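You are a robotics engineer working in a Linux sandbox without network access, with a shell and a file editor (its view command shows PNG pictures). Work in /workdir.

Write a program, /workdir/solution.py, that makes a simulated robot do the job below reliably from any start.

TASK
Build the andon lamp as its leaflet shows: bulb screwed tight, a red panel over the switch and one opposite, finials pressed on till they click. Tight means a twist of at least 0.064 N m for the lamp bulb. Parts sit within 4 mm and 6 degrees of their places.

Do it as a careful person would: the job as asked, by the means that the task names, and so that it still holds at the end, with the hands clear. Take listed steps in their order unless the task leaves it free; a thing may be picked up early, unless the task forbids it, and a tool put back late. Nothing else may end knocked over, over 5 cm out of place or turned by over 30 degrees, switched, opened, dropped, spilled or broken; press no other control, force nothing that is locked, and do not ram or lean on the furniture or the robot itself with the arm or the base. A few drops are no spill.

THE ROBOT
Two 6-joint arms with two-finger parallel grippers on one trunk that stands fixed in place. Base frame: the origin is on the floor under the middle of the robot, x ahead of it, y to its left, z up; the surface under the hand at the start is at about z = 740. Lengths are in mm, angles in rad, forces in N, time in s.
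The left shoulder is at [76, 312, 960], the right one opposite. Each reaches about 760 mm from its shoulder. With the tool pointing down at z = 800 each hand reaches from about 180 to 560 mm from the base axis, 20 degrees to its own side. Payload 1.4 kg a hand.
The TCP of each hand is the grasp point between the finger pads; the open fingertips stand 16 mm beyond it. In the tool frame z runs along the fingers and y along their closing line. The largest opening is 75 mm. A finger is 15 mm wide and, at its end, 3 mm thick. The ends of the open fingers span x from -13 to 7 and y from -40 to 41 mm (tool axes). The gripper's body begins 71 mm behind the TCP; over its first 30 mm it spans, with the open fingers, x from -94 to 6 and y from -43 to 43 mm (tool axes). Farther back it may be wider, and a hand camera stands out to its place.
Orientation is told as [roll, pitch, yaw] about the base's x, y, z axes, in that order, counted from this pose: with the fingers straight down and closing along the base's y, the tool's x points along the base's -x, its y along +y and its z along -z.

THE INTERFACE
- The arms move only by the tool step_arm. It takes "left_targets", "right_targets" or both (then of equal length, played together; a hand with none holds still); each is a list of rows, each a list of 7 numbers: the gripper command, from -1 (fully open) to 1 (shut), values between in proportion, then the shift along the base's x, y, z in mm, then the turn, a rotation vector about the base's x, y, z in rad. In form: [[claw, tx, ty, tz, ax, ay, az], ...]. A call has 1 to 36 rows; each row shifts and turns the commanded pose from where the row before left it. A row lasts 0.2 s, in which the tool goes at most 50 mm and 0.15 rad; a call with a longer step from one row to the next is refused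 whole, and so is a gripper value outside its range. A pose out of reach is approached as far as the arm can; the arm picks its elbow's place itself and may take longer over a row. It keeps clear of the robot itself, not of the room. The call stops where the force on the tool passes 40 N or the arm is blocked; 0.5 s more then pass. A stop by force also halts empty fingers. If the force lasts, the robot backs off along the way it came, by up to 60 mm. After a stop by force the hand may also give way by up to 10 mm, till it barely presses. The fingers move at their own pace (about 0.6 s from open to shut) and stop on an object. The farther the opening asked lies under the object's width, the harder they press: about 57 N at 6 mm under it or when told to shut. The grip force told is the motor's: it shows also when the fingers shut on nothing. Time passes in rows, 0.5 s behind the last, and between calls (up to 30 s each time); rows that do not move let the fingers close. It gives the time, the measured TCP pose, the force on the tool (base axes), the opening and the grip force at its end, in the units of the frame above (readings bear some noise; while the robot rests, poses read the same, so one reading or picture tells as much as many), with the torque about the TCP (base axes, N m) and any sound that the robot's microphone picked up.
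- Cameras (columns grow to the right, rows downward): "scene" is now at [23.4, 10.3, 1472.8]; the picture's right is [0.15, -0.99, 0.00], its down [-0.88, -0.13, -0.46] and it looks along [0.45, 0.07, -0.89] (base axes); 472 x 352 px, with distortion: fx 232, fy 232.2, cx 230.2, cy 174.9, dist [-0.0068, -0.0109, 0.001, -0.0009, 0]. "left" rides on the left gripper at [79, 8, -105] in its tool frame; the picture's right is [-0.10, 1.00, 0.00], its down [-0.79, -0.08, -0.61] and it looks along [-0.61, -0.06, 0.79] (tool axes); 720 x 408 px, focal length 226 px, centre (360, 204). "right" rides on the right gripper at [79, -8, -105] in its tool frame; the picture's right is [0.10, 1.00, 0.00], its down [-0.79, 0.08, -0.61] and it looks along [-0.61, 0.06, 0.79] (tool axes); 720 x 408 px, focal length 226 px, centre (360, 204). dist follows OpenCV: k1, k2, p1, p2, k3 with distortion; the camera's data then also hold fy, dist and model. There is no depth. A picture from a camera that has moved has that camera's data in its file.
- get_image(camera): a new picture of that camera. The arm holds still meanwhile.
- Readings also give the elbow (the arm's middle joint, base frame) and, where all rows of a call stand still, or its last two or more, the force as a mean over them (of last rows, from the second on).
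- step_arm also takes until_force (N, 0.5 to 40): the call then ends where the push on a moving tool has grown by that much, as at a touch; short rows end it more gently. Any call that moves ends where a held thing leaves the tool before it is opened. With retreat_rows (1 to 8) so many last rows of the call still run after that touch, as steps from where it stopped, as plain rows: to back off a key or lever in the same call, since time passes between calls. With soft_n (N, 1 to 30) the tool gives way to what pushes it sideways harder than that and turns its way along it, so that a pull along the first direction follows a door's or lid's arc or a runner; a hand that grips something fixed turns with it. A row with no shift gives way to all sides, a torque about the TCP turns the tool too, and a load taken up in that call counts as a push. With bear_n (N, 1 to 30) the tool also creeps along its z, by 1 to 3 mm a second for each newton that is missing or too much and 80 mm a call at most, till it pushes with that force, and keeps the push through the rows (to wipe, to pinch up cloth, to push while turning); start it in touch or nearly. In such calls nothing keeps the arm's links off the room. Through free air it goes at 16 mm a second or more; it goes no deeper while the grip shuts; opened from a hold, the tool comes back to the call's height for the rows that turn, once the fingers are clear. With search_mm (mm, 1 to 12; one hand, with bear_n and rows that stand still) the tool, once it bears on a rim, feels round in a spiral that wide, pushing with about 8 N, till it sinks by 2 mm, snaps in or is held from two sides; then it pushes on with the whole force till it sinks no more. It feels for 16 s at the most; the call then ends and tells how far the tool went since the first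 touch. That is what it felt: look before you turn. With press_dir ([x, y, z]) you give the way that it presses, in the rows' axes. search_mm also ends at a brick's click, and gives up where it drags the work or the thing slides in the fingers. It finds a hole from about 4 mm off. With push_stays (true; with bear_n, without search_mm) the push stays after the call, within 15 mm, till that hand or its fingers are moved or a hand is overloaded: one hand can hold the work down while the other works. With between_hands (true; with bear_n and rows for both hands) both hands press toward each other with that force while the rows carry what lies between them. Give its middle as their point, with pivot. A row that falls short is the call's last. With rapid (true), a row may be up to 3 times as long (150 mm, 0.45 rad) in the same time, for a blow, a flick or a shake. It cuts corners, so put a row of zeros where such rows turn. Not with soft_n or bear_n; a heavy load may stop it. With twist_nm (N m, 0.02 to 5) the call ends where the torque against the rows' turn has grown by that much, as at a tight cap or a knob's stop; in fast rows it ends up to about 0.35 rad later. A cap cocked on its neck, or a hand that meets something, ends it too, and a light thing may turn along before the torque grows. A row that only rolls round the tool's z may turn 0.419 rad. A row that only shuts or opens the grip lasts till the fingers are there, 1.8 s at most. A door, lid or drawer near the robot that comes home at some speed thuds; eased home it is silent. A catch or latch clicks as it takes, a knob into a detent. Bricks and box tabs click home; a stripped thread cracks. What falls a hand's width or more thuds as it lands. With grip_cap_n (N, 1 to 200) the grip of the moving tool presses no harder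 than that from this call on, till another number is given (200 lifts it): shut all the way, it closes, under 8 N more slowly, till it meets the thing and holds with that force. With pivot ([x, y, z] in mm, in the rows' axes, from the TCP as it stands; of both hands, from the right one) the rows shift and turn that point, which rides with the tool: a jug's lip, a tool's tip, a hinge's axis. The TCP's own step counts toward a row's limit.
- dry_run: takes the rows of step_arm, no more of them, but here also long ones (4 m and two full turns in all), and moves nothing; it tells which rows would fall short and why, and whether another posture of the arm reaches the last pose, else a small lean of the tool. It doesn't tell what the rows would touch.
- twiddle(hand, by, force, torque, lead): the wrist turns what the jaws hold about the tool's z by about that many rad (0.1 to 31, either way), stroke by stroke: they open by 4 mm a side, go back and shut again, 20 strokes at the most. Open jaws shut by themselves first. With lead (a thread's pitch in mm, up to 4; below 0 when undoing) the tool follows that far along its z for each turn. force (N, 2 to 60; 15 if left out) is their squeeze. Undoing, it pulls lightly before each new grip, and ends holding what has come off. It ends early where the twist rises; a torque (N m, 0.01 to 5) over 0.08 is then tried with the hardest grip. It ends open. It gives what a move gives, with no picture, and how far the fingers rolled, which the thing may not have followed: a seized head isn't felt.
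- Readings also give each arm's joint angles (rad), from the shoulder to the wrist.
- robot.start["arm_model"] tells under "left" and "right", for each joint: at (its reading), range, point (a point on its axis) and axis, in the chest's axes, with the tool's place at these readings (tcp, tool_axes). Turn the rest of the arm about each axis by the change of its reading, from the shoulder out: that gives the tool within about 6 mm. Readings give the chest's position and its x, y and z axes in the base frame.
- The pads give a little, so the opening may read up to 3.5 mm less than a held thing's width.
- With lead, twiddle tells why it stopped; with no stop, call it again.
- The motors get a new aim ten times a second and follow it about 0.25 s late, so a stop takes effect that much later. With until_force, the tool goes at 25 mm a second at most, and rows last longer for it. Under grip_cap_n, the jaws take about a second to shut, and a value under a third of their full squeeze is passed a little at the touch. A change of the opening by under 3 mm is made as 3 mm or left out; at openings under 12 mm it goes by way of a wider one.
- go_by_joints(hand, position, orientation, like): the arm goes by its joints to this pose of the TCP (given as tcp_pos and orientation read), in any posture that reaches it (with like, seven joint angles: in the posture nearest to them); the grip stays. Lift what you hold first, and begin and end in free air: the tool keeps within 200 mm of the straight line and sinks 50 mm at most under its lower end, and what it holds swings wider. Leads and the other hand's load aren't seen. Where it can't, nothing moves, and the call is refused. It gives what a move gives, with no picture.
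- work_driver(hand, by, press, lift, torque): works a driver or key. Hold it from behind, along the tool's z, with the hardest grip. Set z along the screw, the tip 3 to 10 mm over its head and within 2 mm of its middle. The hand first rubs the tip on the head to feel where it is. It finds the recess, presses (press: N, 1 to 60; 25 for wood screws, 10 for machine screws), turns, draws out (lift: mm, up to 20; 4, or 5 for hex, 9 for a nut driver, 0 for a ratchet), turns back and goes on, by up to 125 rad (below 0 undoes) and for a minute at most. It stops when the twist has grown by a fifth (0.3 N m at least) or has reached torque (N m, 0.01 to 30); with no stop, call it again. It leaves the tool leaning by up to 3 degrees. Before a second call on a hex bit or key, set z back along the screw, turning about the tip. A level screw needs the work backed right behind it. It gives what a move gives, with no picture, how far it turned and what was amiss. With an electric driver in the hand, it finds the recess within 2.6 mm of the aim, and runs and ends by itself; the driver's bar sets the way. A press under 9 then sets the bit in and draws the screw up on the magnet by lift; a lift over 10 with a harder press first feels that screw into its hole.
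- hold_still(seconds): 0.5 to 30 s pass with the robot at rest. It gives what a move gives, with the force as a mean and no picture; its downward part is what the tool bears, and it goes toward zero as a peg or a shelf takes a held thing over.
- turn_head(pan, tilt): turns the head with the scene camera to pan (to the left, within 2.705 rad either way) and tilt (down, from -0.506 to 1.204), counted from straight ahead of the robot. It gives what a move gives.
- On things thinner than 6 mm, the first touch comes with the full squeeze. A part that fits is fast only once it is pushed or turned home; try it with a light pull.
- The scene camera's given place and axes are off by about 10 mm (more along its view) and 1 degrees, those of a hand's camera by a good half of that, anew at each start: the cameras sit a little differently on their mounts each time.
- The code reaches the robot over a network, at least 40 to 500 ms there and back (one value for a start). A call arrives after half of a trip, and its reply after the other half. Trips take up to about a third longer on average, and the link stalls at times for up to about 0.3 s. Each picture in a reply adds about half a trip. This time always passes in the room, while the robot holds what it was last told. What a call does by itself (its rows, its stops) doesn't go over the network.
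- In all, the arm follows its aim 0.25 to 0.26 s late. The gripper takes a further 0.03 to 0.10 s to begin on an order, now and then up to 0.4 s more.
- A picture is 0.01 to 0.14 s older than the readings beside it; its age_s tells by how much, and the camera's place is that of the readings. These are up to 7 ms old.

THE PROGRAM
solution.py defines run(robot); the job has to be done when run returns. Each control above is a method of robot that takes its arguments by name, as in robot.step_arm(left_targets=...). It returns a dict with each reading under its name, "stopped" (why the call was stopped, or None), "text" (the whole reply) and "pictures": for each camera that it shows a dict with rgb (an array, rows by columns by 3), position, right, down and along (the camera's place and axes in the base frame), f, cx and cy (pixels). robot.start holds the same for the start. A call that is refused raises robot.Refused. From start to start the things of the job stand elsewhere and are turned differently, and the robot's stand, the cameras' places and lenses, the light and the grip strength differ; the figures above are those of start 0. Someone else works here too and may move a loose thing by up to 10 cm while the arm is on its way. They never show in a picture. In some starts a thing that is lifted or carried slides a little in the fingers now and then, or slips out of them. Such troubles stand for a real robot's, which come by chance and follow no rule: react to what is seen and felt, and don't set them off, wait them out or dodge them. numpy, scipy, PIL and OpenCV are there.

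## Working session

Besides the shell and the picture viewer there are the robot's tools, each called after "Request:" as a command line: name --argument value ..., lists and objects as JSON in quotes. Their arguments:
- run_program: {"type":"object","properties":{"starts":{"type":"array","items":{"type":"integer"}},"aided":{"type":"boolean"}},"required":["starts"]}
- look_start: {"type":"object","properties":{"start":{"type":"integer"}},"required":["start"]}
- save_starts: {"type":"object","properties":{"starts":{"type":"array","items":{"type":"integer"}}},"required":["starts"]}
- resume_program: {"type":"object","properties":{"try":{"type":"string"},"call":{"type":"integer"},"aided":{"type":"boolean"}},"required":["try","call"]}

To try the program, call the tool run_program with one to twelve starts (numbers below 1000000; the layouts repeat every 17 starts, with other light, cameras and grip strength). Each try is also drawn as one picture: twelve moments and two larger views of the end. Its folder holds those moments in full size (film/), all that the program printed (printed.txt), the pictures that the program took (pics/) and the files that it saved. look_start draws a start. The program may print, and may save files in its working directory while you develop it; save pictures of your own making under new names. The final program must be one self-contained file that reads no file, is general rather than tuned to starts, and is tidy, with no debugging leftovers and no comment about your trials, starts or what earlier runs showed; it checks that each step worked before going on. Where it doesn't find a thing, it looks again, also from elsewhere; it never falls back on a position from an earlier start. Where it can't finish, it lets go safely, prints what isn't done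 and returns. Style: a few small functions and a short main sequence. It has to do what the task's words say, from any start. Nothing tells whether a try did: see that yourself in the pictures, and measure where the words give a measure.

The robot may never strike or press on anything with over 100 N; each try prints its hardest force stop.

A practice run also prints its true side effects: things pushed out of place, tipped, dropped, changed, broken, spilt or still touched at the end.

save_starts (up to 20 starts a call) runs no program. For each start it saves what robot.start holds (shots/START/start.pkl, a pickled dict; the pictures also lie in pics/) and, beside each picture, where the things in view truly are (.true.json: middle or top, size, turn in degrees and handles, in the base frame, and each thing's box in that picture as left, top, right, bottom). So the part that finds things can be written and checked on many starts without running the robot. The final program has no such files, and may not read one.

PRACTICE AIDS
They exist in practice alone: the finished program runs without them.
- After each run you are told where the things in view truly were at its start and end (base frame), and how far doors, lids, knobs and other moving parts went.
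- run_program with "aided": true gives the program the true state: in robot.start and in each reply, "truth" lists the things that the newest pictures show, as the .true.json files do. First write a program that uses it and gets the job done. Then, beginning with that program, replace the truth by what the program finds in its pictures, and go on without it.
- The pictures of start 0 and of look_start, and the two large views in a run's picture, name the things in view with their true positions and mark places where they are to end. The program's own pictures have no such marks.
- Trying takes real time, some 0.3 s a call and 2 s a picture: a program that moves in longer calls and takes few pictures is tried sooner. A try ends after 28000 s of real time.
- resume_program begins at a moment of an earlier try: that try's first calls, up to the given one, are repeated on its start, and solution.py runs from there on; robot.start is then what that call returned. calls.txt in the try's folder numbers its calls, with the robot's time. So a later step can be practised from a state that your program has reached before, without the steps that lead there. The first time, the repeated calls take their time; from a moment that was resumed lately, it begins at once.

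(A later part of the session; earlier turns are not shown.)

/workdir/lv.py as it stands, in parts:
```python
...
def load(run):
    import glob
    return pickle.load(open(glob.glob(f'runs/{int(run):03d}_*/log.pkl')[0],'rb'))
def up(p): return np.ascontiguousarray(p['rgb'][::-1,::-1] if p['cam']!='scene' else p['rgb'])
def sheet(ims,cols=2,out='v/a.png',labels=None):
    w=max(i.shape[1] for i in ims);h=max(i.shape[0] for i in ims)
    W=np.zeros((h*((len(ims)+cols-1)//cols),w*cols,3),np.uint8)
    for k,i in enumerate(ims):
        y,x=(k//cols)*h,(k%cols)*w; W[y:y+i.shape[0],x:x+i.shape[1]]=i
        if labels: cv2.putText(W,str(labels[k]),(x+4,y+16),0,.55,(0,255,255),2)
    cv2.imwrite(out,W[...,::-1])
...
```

```bash
cd /workdir && cat src/c_vision.py && cat kin.py && cat dev.py
```

```text
# ---------------------------------------------------------------- fitting models to pictures

class View:
    """One picture, with the pose of the camera that took it."""

    def __init__(self, picture):
        self.f, self.centre = picture["f"], np.array([picture["cx"], picture["cy"]]) - 0.5
        self.rgb = picture["rgb"]
        if "dist" in picture:
            K = np.array([[self.f, 0, self.centre[0]], [0, self.f, self.centre[1]], [0, 0, 1]])
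            self.rgb = cv2.undistort(self.rgb, K, np.array(picture["dist"]))
        self.size = np.array(self.rgb.shape[1::-1])
        self.told = frame(*(unit(np.array(picture[k])) for k in ("right", "down", "along")),
                          picture["position"])
        self.pose = self.told
        self.blurred = {}

    def smooth(self, sigma):
        if sigma not in self.blurred:
            self.blurred[sigma] = cv2.GaussianBlur(self.rgb.astype(np.float32), (0, 0), sigma)
        return self.blurred[sigma]

    def sample(self, uv, sigma=0.6):
        """Colours at the pixels uv[rows, columns]."""
        uv = uv.astype(np.float32)
        return cv2.remap(self.smooth(sigma), uv[..., 0], uv[..., 1], cv2.INTER_LINEAR,
                         borderMode=cv2.BORDER_REPLICATE)

    def project(self, p):
        return self.centre + self.f * p[..., :2] / np.maximum(p[..., 2:], 1.0)

    def rays(self, uv):
        return np.c_[(uv - self.centre) / self.f, np.ones(len(uv))]

    def holds(self, uv, border=3):
        return ((uv > border) & (uv < self.size - 1 - border)).all(-1)

    def cast(self, bodies, uv):
        """Depth, body, material and normal of what each pixel shows.

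        bodies lists (shape, pose in the camera's frame).
        """
        planes = np.concatenate([s.planes_at(T) for s, T in bodies]).astype(np.float32)
        corners = np.concatenate([apply(T, s.corners) for s, T in bodies])
        owner = np.concatenate([np.full(len(s.planes), i) for i, (s, _) in enumerate(bodies)])
        materials = np.concatenate([s.material for s, _ in bodies])
        seen, ahead = self.project(corners), corners[..., 2] > 1
        low = np.where(ahead.all(1)[:, None], seen.min(1), -np.inf)
        high = np.where(ahead.all(1)[:, None], seen.max(1), np.inf)
        u, v = uv[:, :1], uv[:, 1:]
        ray, solid = np.nonzero((u > low[:, 0]) & (u < high[:, 0]) & (v > low[:, 1])
                                & (v < high[:, 1]) & ahead.any(1))
        p = planes[solid]
        slope = (p[..., :3] @ self.rays(uv).astype(np.float32)[ray, :, None])[..., 0] + 1e-12
        reach = -p[..., 3] / slope
        entry = np.where(slope < 0, reach, -1e9)
        near = entry.max(1)
        hits = np.flatnonzero((near < np.where(slope > 0, reach, 1e9).min(1)) & (near > 1))
        hits = hits[np.argsort(-near[hits])]
        depth, body = np.full(len(uv), 1e4), np.full(len(uv), -1)
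        material, normal = np.zeros(len(uv), int), np.zeros((len(uv), 3))
        depth[ray[hits]], body[ray[hits]] = near[hits], owner[solid[hits]]
        material[ray[hits]] = materials[solid[hits]]
        normal[ray[hits]] = p[hits, entry[hits].argmax(1), :3]
        return depth, body, material, normal


def edge_points(view, shape, T, spacing):
    """Points along the edges of a body that face the camera, with the edges' directions."""
    a, b = apply(T, shape.edges[:, 0]), apply(T, shape.edges[:, 1])
    normals = shape.edges[:, 2:] @ T[:3, :3].T
    facing = np.einsum("ijk,ik->ij", normals, a) < 0
    sharp = (normals[:, 0] * normals[:, 1]).sum(1) < 0.5
    wanted = (facing[:, 0] != facing[:, 1]) | (facing.all(1) & sharp)
    pixels = norm(np.cross(b - a, unit(a + b)), axis=1) * view.f / np.maximum(norm(a + b, axis=1) / 2, 50)
    total = np.cumsum(np.minimum(pixels, 600) * wanted)
    marks = np.arange(spacing / 2, total[-1], spacing)
    edge = np.searchsorted(total, marks)
    along = (total[edge] - marks) / np.minimum(pixels, 600)[edge]
    start, span = shape.edges[edge, 0], shape.edges[edge, 1] - shape.edges[edge, 0]
    return start + along[:, None] * span, unit(span)


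class Outline:
    """The visible edge points of some bodies in a view, with the colour step expected at each."""

    def __init__(self, view, bodies, others, spacing):
        self.view = view
        found = [edge_points(view, shape, T, spacing) for shape, T in bodies]
        body = np.concatenate([np.full(len(p), i) for i, (p, _) in enumerate(found)])
        local = np.concatenate([p for p, _ in found])
        point = np.concatenate([apply(T, p) for (_, T), (p, _) in zip(bodies, found)])
        way = np.concatenate([d @ T[:3, :3].T for (_, T), (_, d) in zip(bodies, found)])
        uv = view.project(point)
        normal = unit(view.project(point + 0.1 * way) - uv) @ [[0, 1], [-1, 0]]
        keep = np.flatnonzero(view.holds(uv) & (point[:, 2] > 20))
        offsets = np.array([-1.6, -0.1, 0.1, 1.6])[:, None, None]
        probes = (uv[keep] + offsets * normal[keep]).reshape(-1, 2)
        depth, owner, material, face = (a.reshape(4, len(keep), *a.shape[1:])
                                        for a in view.cast(bodies + others, probes))
        up = inv(view.pose)[:3, 2]
        colour = LOG_COLOUR[material] + np.where(owner < 0, 0, 0.35 * (face @ up - 1))[..., None]
        step, at_edge = colour[3] - colour[0], colour[2] - colour[1]
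        z = point[keep, 2]
        own = ((owner[1:3] == body[keep]) & (abs(depth[1:3] - z) < 1 + 0.01 * z)).any(0)
        own &= depth[1:3].min(0) > z - 1 - 0.01 * z
        jump = abs(depth[2] - depth[1]) > 4 + 0.02 * z
        fold = (face[1] * face[2]).sum(1) < 0.5
        good = own & ((norm(at_edge, axis=1) > 0.15) | jump | fold) & (norm(step - at_edge, axis=1) < 0.5)
        good &= (material[[0, 3]] != MATERIAL["black"]).any(0)
        backdrop = (owner[[0, 3]] < 0).any(0)
        self.signed = (norm(step, axis=1) > np.where(backdrop, 0.9, 0.3))[good]
        self.step = unit(step[good])
        self.weight = np.where(norm(step, axis=1) > 0.3, 1.0, np.where(backdrop, 0.6, 0.3))[good]
        keep = keep[good]
        self.body, self.local, self.normal = body[keep], local[keep], normal[keep]

    def __len__(self):
        return len(self.body)

    def pixels(self, poses):
        T = np.array(poses)[self.body]
        return self.view.project(np.einsum("nij,nj->ni", T[:, :3, :3], self.local) + T[:, :3, 3])

    def contrast(self, before, after):
        """How much the colours on the two sides of each point look like its edge."""
        step = np.log((after + 25) / (before + 25))
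        along = np.einsum("nkc,nc->nk", step, self.step)
        size = np.sqrt(np.einsum("nkc,nkc->nk", step, step))
        return np.where(self.signed[:, None], np.maximum(along, 0), size)

    def scores(self, uv, sigma):
        """Edge scores from 0 to 1 at trial pixels uv[point, trial]."""
        reach = max(1.0, sigma) * self.normal[:, None]
        c = self.contrast(self.view.sample(uv - reach, sigma), self.view.sample(uv + reach, sigma))
        return c / (c + 0.25)

    def measure(self, uv, reach):
        """Offset along the normal to the nearest good edge, and the trust in it."""
        s = np.arange(-reach - 1.5, reach + 1.51, 0.25)
        line = uv[:, None] + s[:, None] * self.normal[:, None]
        side = self.normal[:, None, ::-1] * [1, -1]
        colours = sum(self.view.sample(line + k * side) for k in (-1, 0, 1)) / 3
        before, after, s = colours[:, :-6], colours[:, 6:], s[3:-3]
        contrast = self.contrast(before, after)
        slope = norm(after - before, axis=2) * (contrast > 0.02)
        peak = (slope[:, 1:-1] >= slope[:, :-2]) & (slope[:, 1:-1] > slope[:, 2:])
        merit = peak * np.sqrt(contrast[:, 1:-1]) * np.exp(-0.5 * (s[1:-1] / (0.7 * reach)) ** 2)
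        i, k = np.arange(len(uv)), merit.argmax(1) + 1
        low, mid, high = slope[i, k - 1], slope[i, k], slope[i, k + 1]
        offset = s[k] + 0.125 * np.clip((high - low) / (2 * mid - low - high + 1e-6), -1, 1)
        trust = np.clip((contrast[i, k] - 0.04) / 0.2, 0, 1) * (merit.max(1) > 0)
        return offset, trust


class Fit:
    """Fits the numbers x of a model to pictures, given a normal prior about zero.

    model(x) gives, for each view, the (shape, pose in the camera's frame) to be
    matched; others holds what may hide them or lie behind them.
    """

    def __init__(self, views, model, others, sigma, spacing=4.0):
        self.views, self.model, self.others, self.spacing = views, model, others, spacing
        sigma = np.array(sigma, float)
        self.root = np.diag(sigma) if sigma.ndim == 1 else np.linalg.cholesky(sigma)
        self.y = np.zeros(len(sigma))
        self.information = np.eye(len(sigma))

    @property
    def x(self):
        return self.root @ self.y

    @property
    def covariance(self):
        return self.root @ inv(self.information) @ self.root.T

    def trace(self, spacing):
        outlines = [Outline(view, bodies, others, spacing)
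                    for view, bodies, others in zip(self.views, self.model(self.x), self.others)]
        self.outlines = outlines
        return sum(map(len, outlines)) > 3

    def pixels(self, y):
        return [o.pixels([T for _, T in bodies])
                for o, bodies in zip(self.outlines, self.model(self.root @ y))]

    def linearised(self):
        """For each view that shows something: outline, pixels and their derivatives."""
        uv = self.pixels(self.y)
        moved = [self.pixels(self.y + 0.01 * e) for e in np.eye(len(self.y))]
        return [(o, uv[i], np.stack([100 * (m[i] - uv[i]) for m in moved], -1))
                for i, o in enumerate(self.outlines) if len(o)]

    def search(self, blurs=(3.0, 2.0, 1.2), trials=400, spread=1.0):
        """Coarse alignment by sampling, from blurred to sharp."""
        random = np.random.default_rng(0)
        cover = np.eye(len(self.y)) * spread ** 2
        for sigma in blurs:
            if not self.trace(2 * self.spacing):
                break
            terms, mean = self.linearised(), np.zeros(len(self.y))
            total = sum(o.weight.sum() for o, _, _ in terms)
            for _ in range(3):
                steps = random.multivariate_normal(mean, cover, trials)
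                steps[0] = mean
                score = sum(o.weight @ o.scores(uv[:, None] + (J @ steps.T).transpose(0, 2, 1), sigma)
                            for o, uv, J in terms) / total
                best = steps[np.argsort(0.003 * ((self.y + steps) ** 2).sum(1) - score)[:trials // 20]]
                mean = best[:trials // 60].mean(0)
                cover = 0.3 * cover + (best - mean).T @ (best - mean) / len(best)
            self.y = self.y + mean
        return self

    def refine(self, reaches=(3.0, 2.0, 1.5)):
        """Robust least squares on the edges found near the model's own."""
        for reach in reaches:
            if not self.trace(self.spacing):
                break
            terms = self.linearised()
            J = np.concatenate([np.einsum("ni,nik->nk", o.normal, D) for o, _, D in terms])
            offset, trust = np.concatenate([o.measure(uv, reach) for o, uv, _ in terms], axis=1)
            trust = trust * np.concatenate([o.weight / np.sqrt(1 + np.bincount(o.body)[o.body] / 60)
                                            for o, _, _ in terms])
            step = np.zeros(len(self.y))
            for scale in reach * np.array([0.6, 0.4, 0.3, 0.3]):
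                w = trust / (1 + ((offset - J @ step) / scale) ** 2) ** 2 / 0.7 ** 2
                self.information = np.eye(len(step)) + J.T @ (w[:, None] * J)
                step = np.linalg.solve(self.information, J.T @ (w * offset) - self.y)
            self.y = self.y + step
        return self

    def support(self):
        """For each body: the share of its visible outline that the pictures confirm, and its length."""
        self.trace(self.spacing)
        count = len(self.model(self.x)[0])
        found, total = np.zeros(count), np.zeros(count)
        for o, uv in zip(self.outlines, self.pixels(self.y)):
            if len(o):
                offset, trust = o.measure(uv, 2.0)
                found += np.bincount(o.body, o.weight * trust * np.exp(-(offset / 0.9) ** 2), count)
                total += np.bincount(o.body, o.weight, count)
        return found / (total + 2), total * self.spacing
import numpy as np
from scipy.spatial.transform import Rotation as Rot
R0=np.diag([-1.,1,-1])
def rpy2R(o): return Rot.from_euler('xyz',o).as_matrix()@R0
def R2rpy(R): return Rot.from_matrix(R@R0).as_euler('xyz')
def rv(v): return Rot.from_rotvec(v).as_matrix()
def lg(R): return Rot.from_matrix(R).as_rotvec()
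def ray(p,u,v):
    return np.array(p['along'])+np.array(p['right'])*(u-p['cx'])/p['f']+np.array(p['down'])*(v-p['cy'])/p['f']
def hit(p,u,v,z):
    d=ray(p,u,v); o=np.array(p['position']); return o+d*(z-o[2])/d[2]
LO=np.array([-2.583,-1.536,0.035,-1.536,0.035,-2.059]); HI=np.array([3.019,2.059,3.054,1.536,3.107,2.059])
SIDE={'left':1,'right':-1}
def Rx(a): return rv([a,0,0])
def Ry(a): return rv([0,a,0])
def Rz(a): return rv([0,0,a])
def fk(h,q):
    s=SIDE[h]; A=Rz(-s*q[0]); p=np.array([60,300.*s,960])+A@[20,0,0]
    A=A@Ry(q[1]); p=p+A@[0,0,264]; A=A@Ry(q[2]-np.pi/2); p=p+A@[245,0,60]
    A=A@Ry(q[3]-np.pi/2); p=p+A@[0,0,-74]; A=A@Rx(s*(q[4]-np.pi/2))@Rz(s*q[5])@R0
    return p+A@[44,0,166.3],A
def ik(h,p,R):
    s=SIDE[h]; W=p-R@[44,0,166.3]-[60,300*s,960]; az=np.arctan2(W[1],W[0])
    th,a,b=Rot.from_matrix(Rz(-az)@R@R0).as_euler('YXZ')
    r=np.hypot(W[0],W[1])-20+74*np.sin(th); z=W[2]+74*np.cos(th); L2=252.24
    D=np.hypot(r,z); c=(D*D-264**2-L2**2)/(2*264*L2); be=np.arccos(np.clip(c,-1,1))
    q2=np.arctan2(r,z)-np.arctan2(L2*np.sin(be),264+L2*np.cos(be)); q3=be+.2402
    q=np.array([-s*az,q2,q3,th-q2-q3+np.pi,s*a+np.pi/2,s*b])
    return q,min((q-LO).min(),(HI-q).min(),(516.2-D)/100)
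def q6(r,h): q=r[h+'_joint angles']; return np.array(q[:2]+q[3:])
def jac(h,q):
    p,R=fk(h,q); J=[]
    for e in np.eye(6):
        p2,R2=fk(h,q+1e-5*e); J.append(np.r_[(p2-p)/1e3,lg(R2@R.T)]/1e-5)
    return np.array(J).T
import glob,json,pickle,time,sys,os
for _f in sorted(glob.glob('/workdir/src/[a-y]_*.py')): exec(compile(open(_f).read(),_f,'exec'))
from lv import load,sheet,zoom
np.set_printoptions(precision=2,suppress=True,linewidth=200)
def overlay(view,bodies,others=(),s=2,box_=None,gamma=.8,flip=True,spacing=4):
    im=cv2.resize((255*(view.rgb/255.)**gamma).astype(np.uint8),None,fx=s,fy=s,interpolation=cv2.INTER_CUBIC)
    o=Outline(view,list(bodies),list(others),spacing)
    if len(o):
        uv=o.pixels([T for _,T in bodies]); off,tr=o.measure(uv,2.)
        for p,f,t,w in zip(uv,off,tr,o.weight):
            c=(0,255,255) if (abs(f)<.8 and t>.3) else (255,0,255)
            q=(p+.5)*s-.5
            cv2.circle(im,(int(q[0]*16),int(q[1]*16)),int((16 if w>.5 else 8)*max(1,s/3)),c,-1,cv2.LINE_AA,4)
    if flip and view.size[0]>700: im=np.ascontiguousarray(im[::-1,::-1])
    if box_ is not None: im=im[int(box_[1]*s):int(box_[3]*s),int(box_[0]*s):int(box_[2]*s)]
    return im
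def truth_pose(t): return pose(t['centre'],[0,0,np.radians(t['yaw'])])
```

```bash
cd /workdir && cat ex.py lv.py t3.py t4.py t5.py bundle.py; cat shots/0/pics/000_scene.true.json | head -c 1500; ls shots/0/pics runs/004_start0/pics
```

```text
import pickle,numpy as np
from kin import *
np.set_printoptions(precision=3,suppress=True,linewidth=200)
class X:
    def __init__(s,robot):
        s.r=robot; s.st=robot.start; s.log=[]; s.moves=[]; s.g={'left':-1,'right':-1}
        s.cmd={h:s.pose(h) for h in SIDE}
    def pose(s,h): return np.array(s.st[h+'_tcp_pos']),rpy2R(s.st[h+'_orientation'])
    def step(s,rows,**k):
        s.st=s.r.step_arm(**{h+'_targets':[list(map(float,r)) for r in rr] for h,rr in rows.items()},**k)
        for h,rr in rows.items():
            p,R=s.cmd[h]
            for r in rr: p=p+r[1:4]; R=rv(r[4:])@R
            s.cmd[h]=p,R
        s.moves.append((dict(s.cmd),{k:v for k,v in s.st.items() if k not in('pictures','truth')},rows,k))
        if s.st['stopped'] or s.extra(): print('  !!',s.st['stopped'],s.extra())
        return s.st
    def extra(s): return [l for l in s.st['text'].split('\n') if not l.startswith(('time','left_','right_','chest','head','stops so')) and 'joints allow' not in l]
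    def goq(s,qs,v=35,n=None,**k):
        q0={h:ik(h,*s.cmd[h])[0] for h in qs}
        for n in ([n] if n else range(1,37)):
            rows={}
            for h in qs:
                P=[fk(h,q0[h]+(qs[h]-q0[h])*t) for t in np.linspace(0,1,n+1)]
                rows[h]=[np.r_[s.g[h],b[0]-a[0],lg(b[1]@a[1].T)] for a,b in zip(P,P[1:])]
            if all(np.linalg.norm(r[1:4])<v and np.linalg.norm(r[4:])<.14 for rr in rows.values() for r in rr): break
        return s.step(rows,**k)
    def go(s,h,p,R,v=35,**k):
        if np.shape(R)==(3,): R=rpy2R(R)
        p=np.array(p,float); p0,Ra=s.cmd[h]; d=p-p0; w=lg(R@Ra.T)
        n=int(max(np.linalg.norm(d)/v,np.linalg.norm(w)/.12))+1
        m=min(ik(h,p0+d*t,rv(w*t)@Ra)[1] for t in np.linspace(.1,1,10))
        if m<0.01: print('SKIP',h,p,R2rpy(R),m); return False
        r=s.step({h:[np.r_[s.g[h],d/n,w/n]]*n},**k)
        print('GO',h,p,R2rpy(R),'m%.2f'%m,'err',s.pose(h)[0]-p,lg(s.pose(h)[1]@R.T),r[h+'_ft_force'])
        return True
    def grip(s,h,g,**k):
        s.g[h]=g; r=s.step({h:[np.r_[g,0,0,0,0,0,0]]},**k); print('GRIP',h,g,r[h+'_grip_width'],r[h+'_gripper_force'])
    def pic(s,c,tag=''):
        r=s.r.get_image(camera=c); p=dict(r['pictures'][c]); p['cam']=c; p['st']={k:v for k,v in s.st.items() if k not in('pictures','truth')}; p['truth']=r.get('truth'); p['tag']=tag; p['cmd']=dict(s.cmd)
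        s.log.append(p); print('PIC',len(s.log)-1,c,tag); return p
    def save(s): pickle.dump(s.log,open('log.pkl','wb')); pickle.dump(s.moves,open('moves.pkl','wb'))
import pickle,sys,numpy as np,cv2
def load(run):
    import glob
    return pickle.load(open(glob.glob(f'runs/{int(run):03d}_*/log.pkl')[0],'rb'))
def up(p): return np.ascontiguousarray(p['rgb'][::-1,::-1] if p['cam']!='scene' else p['rgb'])
def sheet(ims,cols=2,out='v/a.png',labels=None):
    w=max(i.shape[1] for i in ims);h=max(i.shape[0] for i in ims)
    W=np.zeros((h*((len(ims)+cols-1)//cols),w*cols,3),np.uint8)
    for k,i in enumerate(ims):
        y,x=(k//cols)*h,(k%cols)*w; W[y:y+i.shape[0],x:x+i.shape[1]]=i
        if labels: cv2.putText(W,str(labels[k]),(x+4,y+16),0,.55,(0,255,255),2)
    cv2.imwrite(out,W[...,::-1])
def zoom(im,box,s,gamma=1):
    x0,y0,x1,y1=box; c=im[max(y0,0):y1,max(x0,0):x1]
    c=(255*(c/255.)**gamma).astype(np.uint8)
    return cv2.resize(c,None,fx=s,fy=s,interpolation=cv2.INTER_CUBIC)
if __name__=='__main__':
    L=load(sys.argv[1]); ids=[int(a) for a in sys.argv[2].split(',')]
    sheet([up(L[i]) for i in ids],int(sys.argv[3]) if len(sys.argv)>3 else 2,labels=ids)
def grid(im,box,s,gamma=1,step=20):
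    c=zoom(im,box,s,gamma).copy(); x0,y0,x1,y1=box
    for x in range(-(-x0//step)*step,x1,step):
        for y in range(-(-y0//step)*step,y1,step): cv2.drawMarker(c,(int((x-x0+.5)*s),int((y-y0+.5)*s)),(0,255,255),cv2.MARKER_CROSS,5)
        cv2.putText(c,str(x),(int((x-x0)*s)-10,10),0,.38,(0,255,255),1)
    for y in range(-(-y0//step)*step,y1,step): cv2.putText(c,str(y),(0,int((y-y0)*s)+5),0,.38,(0,255,255),1)
    return c
from bundle import *
P=dict(tz=16,tfx=4,tfy=2.7,tbx=-8,tby=2.7,ty0=0,bz=-12.5,bfx=5,bfy=6.5,bbx=-28,biy=0,sz=-48,sx=5,sy=21.3,az=-62,ox=6,oy=23,kx=-60,ky=24,ix=-60,iy=1,
  cz0=-67.5,cx1=5,cy0=-35,cy1=23.5,cxb=-62,cxi=-12, rz0=-78.5,rz1=-73,rx=-3,ry0=-35,ry1=42,pz=-85.5,px=-8,py0=-37,py1=42,qx=-45,qy0=-38,qy1=38,rxb=-22)
sig={k:2.5 for k in P}; sig.update(tz=0,ty0=0,tby=0,cxi=0,rxb=0)
def build(P):
    globals().update(P)
    mid=[(bfx,0,bz),(bfx,bfy,bz),(bbx,bfy,bz),(bbx,biy,bz)]
    tip=[(tfx,ty0,tz),(tfx,tfy,tz),(tbx,tfy,tz),(tbx,ty0,tz)]
    top=[(ox,4,az),(ox,oy,az),(kx,ky,az),(ix,iy,az),(sx,sy,sz)]
    f=[('black',np.array(mid+tip,float)),('black',np.array(mid+top,float))]
    car=box('black',(cxb,cx1),(4,cy1),(cz0,az))+box('black',(cxi,cx1),(cy0,4),(cz0,az))+box('black',(cxi,cx1-2),(cy0,-5),(-74,cz0))
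    body=box('black',(rxb,rx),(ry0,ry1),(rz0,rz1))+[('black',np.array([(x,y,z) for z in (pz,rz0) for x,y in ((px,py0),(px,py1),(qx,qy0),(qx,qy1),(-80,-36),(-80,36))]))]
    M=np.diag([1,-1,1,1.])
    return dict(leftA=f+car,leftB=placed(f,M),rightA=placed(f+car,M),rightB=f,leftbody=body,rightbody=placed(body,M))
MOTOR=Shape(placed(lathe('black',[(62,-150),(62,-85)]),pose([-44,0,0])))
def mount(s): return frame([-.098*s,.995,0]/norm([.098,.995]),np.cross(unit(np.array([-.609,-.06*s,.791])),unit(np.array([-.098*s,.995,0]))),unit(np.array([-.609,-.06*s,.791])),[79,8*s,-104.5])
views=[];info=[]
for s in range(17):
    st=pickle.load(open(f'shots/{s}/start.pkl','rb'))
    for k,h in enumerate(('left','right')): views.append(View(st['pictures'][h])); info.append((h,st[h+'_grip_width'],2*s+k))
for p in load(5)[:8]: views.append(View(p)); info.append((p['cam'],p['st'][p['cam']+'_grip_width'],p['cam']=='right'))
def cam(i,x): return nudged(mount(1 if info[i][0]=='left' else -1),x[6*info[i][2]:][:6])
def scene(i,x):
    h,w,g=info[i]; s=1 if h=='left' else -1; C=inv(cam(i,x))
    return [(h+'A',C@pose([0,s*w/2,0])),(h+'B',C@pose([0,-s*w/2,0])),(h+'body',C)]
xs=np.tile([6,6,6,.012,.012,.012],34); x=np.zeros(204)
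if __name__=='__main__':
  for rep in range(3):
    Sh={k:Shape(s) for k,s in build(P).items()}
    for i in range(34):
        def m(y):
            x2=x.copy(); x2[6*i:6*i+6]=y; return [[(Sh[k],T) for k,T in scene(i,x2)]]
        f=Fit([views[i]],m,[[(MOTOR,inv(cam(i,x)))]],xs[:6]).search((8.,5.,3.,2.)).refine((4.,3.)); x[6*i:6*i+6]=f.x
    P,x=bundle(views,build,P,sig,scene,x,xs,[range(6*g,6*g+6) for _,_,g in info],others=lambda i,x:[(MOTOR,inv(cam(i,x)))])
  A=x.reshape(-1,6)*[1,1,1,57,57,57]; print(A[::2].mean(0),A[1::2].mean(0),A.std(0),abs(A).max(0),A[:2])
  pickle.dump((P,x),open('grip.pkl','wb'))
  Sh={k:Shape(s) for k,s in build(P).items()}
  sheet([overlay(views[i],[(Sh[k],T) for k,T in scene(i,x)],[(MOTOR,inv(cam(i,x)))],2,(170,0,560,260),.6) for i in (0,11,36,41)],2)
from bundle import *
import t3
GP,gx=pickle.load(open('grip.pkl','rb')); GS={k:Shape(s) for k,s in t3.build(GP).items()}
def hand_mask(p):
    h=p['cam']
    if h=='scene': return []
    s=1 if h=='left' else -1; C=inv(nudged(t3.mount(s),gx[:6] if s==1 else gx[6:12])); w=p['st'][h+'_grip_width']
    return [(GS[h+'A'],C@pose([0,s*w/2,0])),(GS[h+'B'],C@pose([0,-s*w/2,0])),(GS[h+'body'],C),(t3.MOTOR,C)]
O=pose([-450,-50,-751])
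P=dict(bw=69,bh=32,S=54,sk=5.6,rc=29,rd=5,kx=16,ky=24,kd=23,x0=-218,x1=118,y0=-437,y1=437,fw=3,fz=0,pw=9.5,p0=14,p1=140,pin=7,stw=12,sth=14,
  rh=54,rhd=8,lip=42,lipw=18,rgx=-35,rgy=-350,rgo=30,rgi=17,rgh=14,hp=6,hd=27,hi=17,fr=8,rk=33,rkw=7,rkh=12,rk0=3,rk1=13,bx=0,by=0,swz0=6,swz1=26,swy=22,lz=11,gw=2.6)
sig={k:2 for k in P}; sig.update(rgx=8,rgy=8,x0=5,x1=5,y0=5,y1=5,lip=4,rk=5)
def build(P):
    globals().update(P); D={}
    base=box('dark',(-bw,-rc),2*bw,(0,bh))+box('dark',(rc,bw),2*bw,(0,bh))+box('dark',2*rc,(-bw,-rc),(0,bh))+box('dark',2*rc,(rc,bw),(0,bh))
    base+=box('post',(-rc,-kx),2*rc,(0,bh-rd))+box('post',(kx,rc),2*rc,(0,bh-rd))+box('post',2*kx,(-rc,-ky),(0,bh-rd))+box('post',2*kx,(ky,rc),(0,bh-rd))+box('post',2*kx,2*ky,(0,bh-kd))
    for a in(-S,S):
        for b in(-S,S): base+=box('hole',(a-sk,a+sk),(b-sk,b+sk),(bh-1,bh+.02))
    base+=box('brass',(-bw-.5,-bw),2*swy,(swz0,swz1))
    D['base']=placed(base,pose([bx,by,0]))
    board=box('felt',(x0,x1),(y0,y1),(-1,0))+box('light',(x0-fw,x1+fw),(y0-fw,y1+fw),(-11,fz-1.01))
    for k in range(4): board+=placed(box('light',2*stw,2*stw,(0,sth)),pose([65,-170-60*k,0]))
    for k in range(4):
        for a in(-1,1):
            for b in(-1,1): board+=placed(box('light',sorted((a*rk0,a*rk1)),2*rkw,(0,rkh)),pose([-167+70*k,170+b*rk,0]))
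    board+=lathe('light',[(rgo,0),(rgo,rgh)],(rgx,rgy))+lathe('post',[(rgi,rgh-1),(rgi,rgh+.02)],(rgx,rgy))
    D['board']=board
    D['lamp post']=placed(box('post',2*pw,2*pw,(p0,p1))+lathe('light',[(pin,p1),(pin,176)]),pose([0,0,-88]))
    hole=lambda z:sum([lathe('hole',[(rhd,z-1),(rhd,z+.02)],(a,0)) for a in(-rh,rh)],[])
    D['plain rail']=box('dark',156,18,11)+hole(5.5)
    D['lipped rail']=box('light',156,18,(11-lz,11))+box('light',2*lip,lipw,(-11,11-lz))+hole(11)
    D['battery pack']=box('green',46,30,17)
    D['bulb holder']=box('white',56,56,(-15.5,-15.5+hp))+lathe('white',[(hd,-15.5+hp),(hd,15.5)])+lathe('post',[(hi,14),(hi,15.52)])
    for c in('red','cream'): D[c+' lamp panel']=box('light',99,4,124)+(box(c,99-2*fr,4.04,124-2*fr) if c=='red' else [])
    return D
tr=[t for t in json.load(open('shots/0/pics/000_scene.true.json'))['things'] if t['name'] in build(P)]
pics=load(4); pics=pics[:9]+pics[12:]+[load(5)[i] for i in (0,4,8,9,11)]
views=[View(p) for p in pics]
for v in views: v.pose=v.told=O@v.told
n=len(views); xs=np.r_[np.tile([8,8,8,.04,.04,.04],n),np.concatenate([[2,.3,.3,.003,.03,.005] if 'panel' in t['name'] else [.4,.4,.3,.004,.004,.008] for t in tr])]; x=np.zeros(len(xs))
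cam=lambda i,x:nudged(views[i].told,x[6*i:6*i+6])
def scene(i,x):
    C=inv(cam(i,x)); return [('base',C),('board',C)]+[(t['name'],C@nudged(O@truth_pose(t),x[6*(n+k):][:6])) for k,t in enumerate(tr)]
TABLE=Shape(box('table',(-280,300),(-560,560),(-40,-11)))
others=lambda i,x:hand_mask(pics[i])+[(TABLE,inv(cam(i,x)))]
if __name__=='__main__':
  for rep in range(2):
    Sh={k:Shape(s) for k,s in build(P).items()}
    for i in range(n):
        def m(y):
            x2=x.copy(); x2[6*i:6*i+6]=y; return [[(Sh[k],T) for k,T in scene(i,x2)]]
        f=Fit([views[i]],m,[others(i,x)],xs[:6]).search((5.,3.,2.,1.2)).refine(); x[6*i:6*i+6]=f.x
        if rep: s,l=f.support(); print(i,pics[i]['cam'],f.x[:3],np.degrees(f.x[3:]),'%.2f'%(s@l/l.sum()))
    P,x=bundle(views,build,P,sig,scene,x,xs,[list(range(6*i,6*i+6))+list(range(6*n,len(xs))) for i in range(n)],others=others,reaches=(5,3,2,1.5),spacing=6,verbose=rep)
  pickle.dump((P,x),open('scene.pkl','wb'))
  Sh={k:Shape(s) for k,s in build(P).items()}
  sheet([overlay(views[i],[(Sh[k],T) for k,T in scene(i,x)],others(i,x),1.3,None,.7) for i in (1,6,10,16,21,24)],2)
from t4 import *
import kin
from scipy.optimize import least_squares
P,x=pickle.load(open('scene.pkl','rb'))
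def T_of(p,R): T=np.eye(4); T[:3,:3]=R; T[:3,3]=p; return T
for h,s in kin.SIDE.items():
    I=[i for i in range(n) if pics[i]['cam']==h and i!=16]
    Q=[kin.ik(h,np.array(pics[i]['st'][h+'_tcp_pos']),kin.rpy2R(pics[i]['st'][h+'_orientation']))[0] for i in I]
    C=[inv(O)@cam(i,x) for i in I]
    M0=nudged(t3.mount(s),gx[:6] if s==1 else gx[6:12])
    for mode in ('off','off+base','off+grav'):
        def pred(th,q):
            J=kin.jac(h,q); g=J[2]*th[18:24]
            return pose(th[12:15],th[15:18])@T_of(*kin.fk(h,q+th[:6]+g))@nudged(M0,th[6:12])
        sg=np.r_[[.03]*6,[2]*3,[.01]*3,[1e-4]*3 if mode=='off' else [3]*3,[1e-7]*3 if mode!='off+base' else [.003]*3,[.05 if 'grav' in mode else 1e-6]*6]
        f=lambda y:np.r_[np.concatenate([gap(pred(y*sg,q)@inv(M0),c@inv(M0))/[.4,.4,.4,.002,.002,.002] for q,c in zip(Q,C)]),y]
        r=least_squares(f,np.zeros(24)); th=r.x*sg; res=r.fun[:-24].reshape(-1,6)*[.4,.4,.4,2,2,2]
        print(h,mode,'dq mrad',th[:6]*1e3,'mount',th[6:9],th[9:12]*1e3,'base',th[12:15],th[15:18]*1e3,'g',th[18:]*1e3,'\n   rms',res.std(0))
    print(res)
from dev import *
def assoc(solids,local):
    V=np.concatenate([p for _,p in solids]); I=[];o=0
    for _,p in solids:
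        h=ConvexHull(p); I+=[(o+s[a],o+s[b]) for s in h.simplices for a,b in((0,1),(1,2),(0,2))]; o+=len(p)
    I=np.unique(np.sort(I,1),axis=0); a=V[I[:,0]]; d=V[I[:,1]]-a
    t=np.clip(((local[:,None]-a)*d).sum(2)/np.maximum((d*d).sum(1),1e-9),0,1)
    k=norm(local[:,None]-a-t[...,None]*d,axis=2).argmin(1)
    return I[k,0],I[k,1],t[np.arange(len(k)),k]
def bundle(views,build,P,sig,scene,x,xsig,xidx,reaches=(4,3,2,2,1.5),others=None,spacing=4,verbose=True):
    """build(P)->{name:solids}; scene(i,x)->[(name,T in cam)]; xidx[i]= indices of x used by view i"""
    names=[k for k in P if sig.get(k,0)>0]; P0=dict(P); P=dict(P); x=x.copy(); n=len(names)
    for reach in reaches:
        S=build(P); Sh={k:Shape(s) for k,s in S.items()}; V={k:np.concatenate([p for _,p in s]) for k,s in S.items()}
        dV={k:[] for k in S}
        for nm in names:
            S2=build({**P,nm:P[nm]+.01})
            for k in S: dV[k].append((np.concatenate([p for _,p in S2[k]])-V[k])*100)
        Js=[];R=[];Wt=[]
        for i,v in enumerate(views):
            sc=scene(i,x); o=Outline(v,[(Sh[k],T) for k,T in sc],others(i,x) if others else [],spacing)
            if len(o)<3: continue
            Ts=[T for _,T in sc]; uv=o.pixels(Ts); off,tr=o.measure(uv,reach); J=np.zeros((len(o),n+len(x)))
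            for j in xidx[i]:
                x2=x.copy(); x2[j]+=.01*xsig[j]; J[:,n+j]=((o.pixels([T for _,T in scene(i,x2)])-uv)*o.normal).sum(1)/(.01*xsig[j])
            if n:
              loc=o.local.copy(); G=np.zeros((len(o),3))
              for a in range(3): o.local=loc+.01*np.eye(3)[a]; G[:,a]=((o.pixels(Ts)-uv)*o.normal).sum(1)*100
              o.local=loc
              for b,(k,_) in enumerate(sc):
                m=o.body==b
                if not m.any(): continue
                D=np.array(dV[k])
                if not D.any(): continue
                a,c,t=assoc(S[k],loc[m]); J[m,:n]=np.einsum('pnk,nk->np',D[:,a]*(1-t)[:,None]+D[:,c]*t[:,None],G[m])
            Js.append(J);R.append(off);Wt.append(tr*o.weight)
        J=np.concatenate(Js);R=np.concatenate(R);Wt=np.concatenate(Wt)
        s=np.r_[[sig[k] for k in names],xsig]; cur=np.r_[[P[k]-P0[k] for k in names],x]; step=np.zeros(len(s))
        for sc_ in reach*np.array([.8,.5,.4,.3]):
            w=Wt/(1+((R-J@step)/sc_)**2)**2/.7**2; H=np.diag(1/s**2)+J.T@(w[:,None]*J); step=np.linalg.solve(H,J.T@(w*R)-cur/s**2)
        for k,d in zip(names,step): P[k]+=d
        x+=step[n:]; r=R-J@step
        if verbose: print('reach',reach,'n',len(R),'inl %.2f'%((Wt*(abs(r)<.8)).sum()/Wt.sum()),'med %.2f'%np.median(abs(r[Wt>.3])))
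    sd=np.sqrt(np.diag(inv(H)))
    if verbose: print(' '.join('%s=%.2f(%.2f)'%(k,P[k],e) for k,e in zip(names,sd)))
    return P,x
{"time_s": 0.0, "things": [{"name": "battery pack", "centre": [257.0, -17.0, 759.0], "size": [46.0, 30.0, 17.0], "yaw": 159.0, "tilt": 0, "foot_top_z": [751.0, 768.0], "box": [248, 210, 263, 228]}, {"name": "bulb holder", "centre": [248.0, -198.0, 766.0], "size": [56.0, 56.0, 31.0], "yaw": -104.0, "tilt": 0, "foot_top_z": [751.0, 782.0], "box": [303, 218, 325, 242]}, {"name": "lamp post", "centre": [515.0, -120.0, 839.0], "size": [19.0, 19.0, 176.0], "yaw": -90.0, "tilt": 0, "foot_top_z": [751.0, 927.0], "box": [289, 123, 303, 155]}, {"name": "red lamp panel", "centre": [283.0, 220.0, 813.0], "size": [99.0, 4.0, 124.0], "yaw": -90.0, "tilt": 2, "foot_top_z": [751.0, 875.0], "box": [159, 185, 200, 205]}, {"name": "plain rail", "centre": [390.0, 325.0, 756.0], "size": [156.0, 18.0, 11.0], "yaw": 0.0, "tilt": 0, "foot_top_z": [751.0, 762.0], "box": [153, 151, 171, 192]}, {"name": "lamp post", "centre": [515.0, -180.0, 839.0], "size": [19.0, 19.0, 176.0], "yaw": -90.0, "tilt": 0, "foot_top_z": [751.0, 927.0]}, {"name": "cream lamp panel", "centre": [353.0, 220.0, 813.0], "size": [99.0, 4.0, 124.0], "yaw": -90.0, "tilt": 2, "foot_top_z": [751.0, 875.0], "box": [166, 164, 203, 185]}, {"name": "plain rail", "centre": [390.0, 370.0, 756.0], "size": [156.0, 18.0, 11.0], "yaw": 0.0, "tilt": 0, "foot_top_z": [751.0, 762.0], "box": [140, 150, 159, 190]}, {"name": "lamp post", "centre": [515.0, -240.0, 839.0], "size": [19.0, 19.0, 176.0], "yaw": -90.0, "tilt": 0, "foot_top_z": [751.0, 927runs/004_start0/pics:
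000_left.json
000_left.png
000_right.json
000_right.png
000_scene.json
000_scene.png
059_right.json
059_right.png
062_right.json
062_right.png
064_right.json
064_right.png
067_right.json
067_right.png
069_right.json
069_right.png
072_right.json
072_right.png
074_right.json
074_right.png
076_right.json
076_right.png
079_right.json
079_right.png
081_right.json
081_right.png
084_right.json
084_right.png
086_right.json
086_right.png
088_right.json
088_right.png
091_right.json
091_right.png
093_right.json
093_right.png
096_scene.json
096_scene.png
098_left.json
098_left.png
100_left.json
100_left.png
103_left.json
103_left.png
105_left.json
105_left.png
108_left.json
108_left.png
110_left.json
110_left.png
112_left.json
112_left.png
115_left.json
115_left.png
117_left.json
117_left.png
120_left.json
120_left.png
122_left.json
122_left.png
124_left.json
124_left.png
127_left.json
127_left.png

shots/0/pics:
000_left.json
000_left.png
000_left.true.json
000_right.json
000_right.png
000_right.true.json
000_scene.json
000_scene.png
000_scene.true.json
```

View /workdir/start0/pics/000_scene.png

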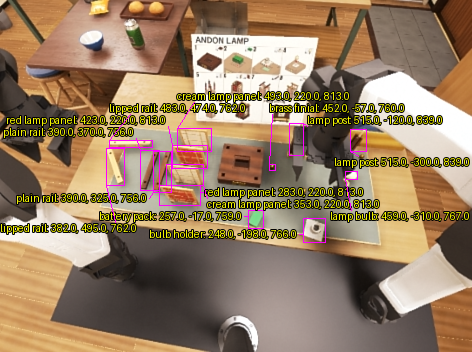

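```bash
cd /workdir && cat > lay.py <<'E'
import json,numpy as np,glob
def things(s):
    T=[]
    for c in('scene','left','right'):
        for t in json.load(open(f'shots/{s}/pics/000_{c}.true.json'))['things']:
            if not any(u['name']==t['name'] and u['centre']==t['centre'] for u in T): T.append(t)
    return T
def base(s):
    P=[t['centre'] for t in things(s) if t['name']=='lamp post']; p=max(P,key=lambda c:c[1]); return np.array([p[0]-75,p[1]+170,751])
if __name__=='__main__':
  for s in range(17):
    b=base(s); o=f'{s} base {b[0]:.0f},{b[1]:.0f}: '
    for t in sorted(things(s),key=lambda t:t['name']):
        if 'post' in t['name'] or 'panel' in t['name']: continue
        c=np.array(t['centre'])-b; o+=f"{t['name'][:7].replace(' ','')}({c[0]:.0f},{c[1]:.0f},{c[2]:.0f} y{t['yaw']:.0f}"+(f" t{t['tilt']}" if t['tilt'] else '')+') '
    print(o)
E
python lay.py
```

```text
0 base 440,50: battery(-183,-67,8 y159) brassf(12,-107,9 y-174) bulbho(-192,-248,15 y-104) lampbu(19,-360,16 y30 t90) lipped(43,424,11 y-82) lipped(-58,445,11 y36) plainr(-50,275,5 y0) plainr(-50,320,5 y0) 
1 base 490,0: battery(138,41,4 y91 t38) brassf(-42,146,9 y93) bulbho(-184,-199,15 y-123) lampbu(-164,-284,16 y55 t90) lipped(73,358,11 y-75) lipped(-63,502,0 y-21) plainr(-101,271,5 y-12) plainr(-131,419,5 y172) 
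2 base 490,50: battery(174,38,-3 y89) brassf(30,-136,9 y150) bulbho(149,-223,11 y140 t11) lampbu(7,-457,13 y-71 t123) lipped(41,366,11 y-6) lipped(-139,434,11 y-129) plainr(-50,275,5 y0) plainr(35,457,3 y-157 t13) 
3 base 490,50: battery(-43,-264,8 y-60) brassf(-116,-17,9 y110) bulbho(-188,-240,15 y-138) lampbu(-182,-360,16 y23 t90) lipped(34,356,11 y177) lipped(-37,505,0 y31) plainr(-50,275,5 y0) plainr(-50,320,5 y0) 
4 base 440,150: battery(-130,52,8 y-76) brassf(125,-204,9 y-29) bulbho(-176,-26,15 y-44) lampbu(-164,-288,16 y-79 t90) lipped(-50,365,11 y0) lipped(-18,476,-2 y17 t90) plainr(-183,349,5 y81) plainr(-50,320,5 y0) 
5 base 440,-50: battery(-123,-253,8 y-76) brassf(-222,-11,-3 y-128 t90) bulbho(-214,-114,14 y127 t15) lampbu(114,-319,16 y-60 t90) lipped(-88,373,11 y67) lipped(81,346,11 y-69) plainr(-50,275,5 y0) plainr(9,529,-6 y-147) 
6 base 440,50: battery(-198,-178,8 y178) brassf(142,-66,-3 y-71 t104) bulbho(-61,-238,15 y-59) lampbu(15,-373,16 y-14 t90) lipped(59,419,11 y40) lipped(-108,478,-2 y-179 t90) plainr(-50,275,5 y0) plainr(-89,322,5 y179) 
7 base 490,-50: battery(-159,-39,8 y-147) brassf(-16,-154,9 y-28) bulbho(162,-180,10 y-108 t12) lampbu(10,-411,16 y-99 t90) lipped(-50,365,11 y0) lipped(10,464,7 y60 t11) plainr(-50,275,5 y0) plainr(-50,320,5 y0) 
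8 base 490,150: battery(-180,-81,8 y75) brassf(-121,47,9 y-85) bulbho(-92,-154,15 y-159) lampbu(4,-380,16 y62 t90) lipped(-5,472,-2 y-176 t90) lipped(-50,410,11 y0) plainr(5,275,5 y175) plainr(-83,326,5 y-8) 
9 base 490,100: battery(-177,-156,8 y-167) brassf(-62,-207,9 y-7) bulbho(-99,-270,15 y-21) lampbu(-6,-383,16 y14 t90) lipped(-50,365,11 y0) lipped(-50,410,11 y0) plainr(-50,275,5 y0) plainr(-35,520,-2 y152 t90) 
10 base 490,150: battery(-96,-182,8 y107) brassf(-204,-196,9 y-2) bulbho(8,-238,15 y125) lampbu(-62,-325,16 y74 t90) lipped(-50,365,11 y0) lipped(-43,467,7 y-133 t11) plainr(-50,275,5 y0) plainr(-50,320,5 y0) 
11 base 440,50: battery(-169,-201,8 y92) brassf(-177,-12,9 y-116) bulbho(-35,-211,15 y-37) lampbu(19,-388,16 y66 t90) lipped(-80,330,11 y174) lipped(-50,410,11 y0) plainr(-50,275,5 y0) plainr(21,513,-6 y-18) 
12 base 490,0: battery(-168,-86,8 y9) brassf(-128,77,9 y95) bulbho(-199,-261,15 y99) lampbu(-67,-408,16 y-18 t90) lipped(-146,392,11 y-177) lipped(-121,488,3 y30 t90) plainr(-50,275,5 y0) plainr(-109,322,5 y5) 
13 base 440,50: battery(-170,-245,8 y171) brassf(111,-188,9 y-135) bulbho(8,-270,15 y100) lampbu(122,-289,16 y86 t94) lipped(-57,483,0 y31) lipped(-50,410,11 y0) plainr(-50,275,5 y0) plainr(-124,351,5 y-177) 
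14 base 440,0: battery(118,72,8 y-126) brassf(-201,20,9 y93) bulbho(-19,-220,15 y151) lampbu(88,-402,16 y24 t90) lipped(-161,367,11 y90) lipped(-32,390,11 y13) plainr(15,293,5 y150) plainr(-13,513,-6 y-154) 
15 base 440,100: battery(-103,-213,8 y-64) brassf(-175,6,9 y139) bulbho(-198,-182,15 y-60) lampbu(-185,-303,16 y-61 t90) lipped(69,382,11 y89) lipped(-52,508,0 y-66) plainr(-50,275,5 y0) plainr(-50,320,5 y0) 
16 base 490,150: battery(-61,-214,8 y-109) brassf(152,-138,-2 y15) bulbho(-194,-130,15 y50) lampbu(-170,-335,16 y175 t90) lipped(13,410,11 y-53) lipped(-86,500,0 y180) plainr(-50,275,5 y0) plainr(-50,320,5 y0) 
```

```bash
cd /workdir && python -c "
from lv import *
L=load(4)
print([(i,p['cam'],p['tag']) for i,p in enumerate(L)])
sheet([up(L[i]) for i in (1,6,16,21)],2,labels=(1,6,16,21))"
```

```text
[(0, 'right', ''), (1, 'right', ''), (2, 'right', ''), (3, 'right', ''), (4, 'right', ''), (5, 'right', ''), (6, 'right', ''), (7, 'right', ''), (8, 'right', ''), (9, 'right', ''), (10, 'right', ''), (11, 'right', ''), (12, 'right', ''), (13, 'right', ''), (14, 'right', ''), (15, 'scene', ''), (16, 'left', ''), (17, 'left', ''), (18, 'left', ''), (19, 'left', ''), (20, 'left', ''), (21, 'left', ''), (22, 'left', ''), (23, 'left', ''), (24, 'left', ''), (25, 'left', ''), (26, 'left', ''), (27, 'left', ''), (28, 'left', '')]
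```

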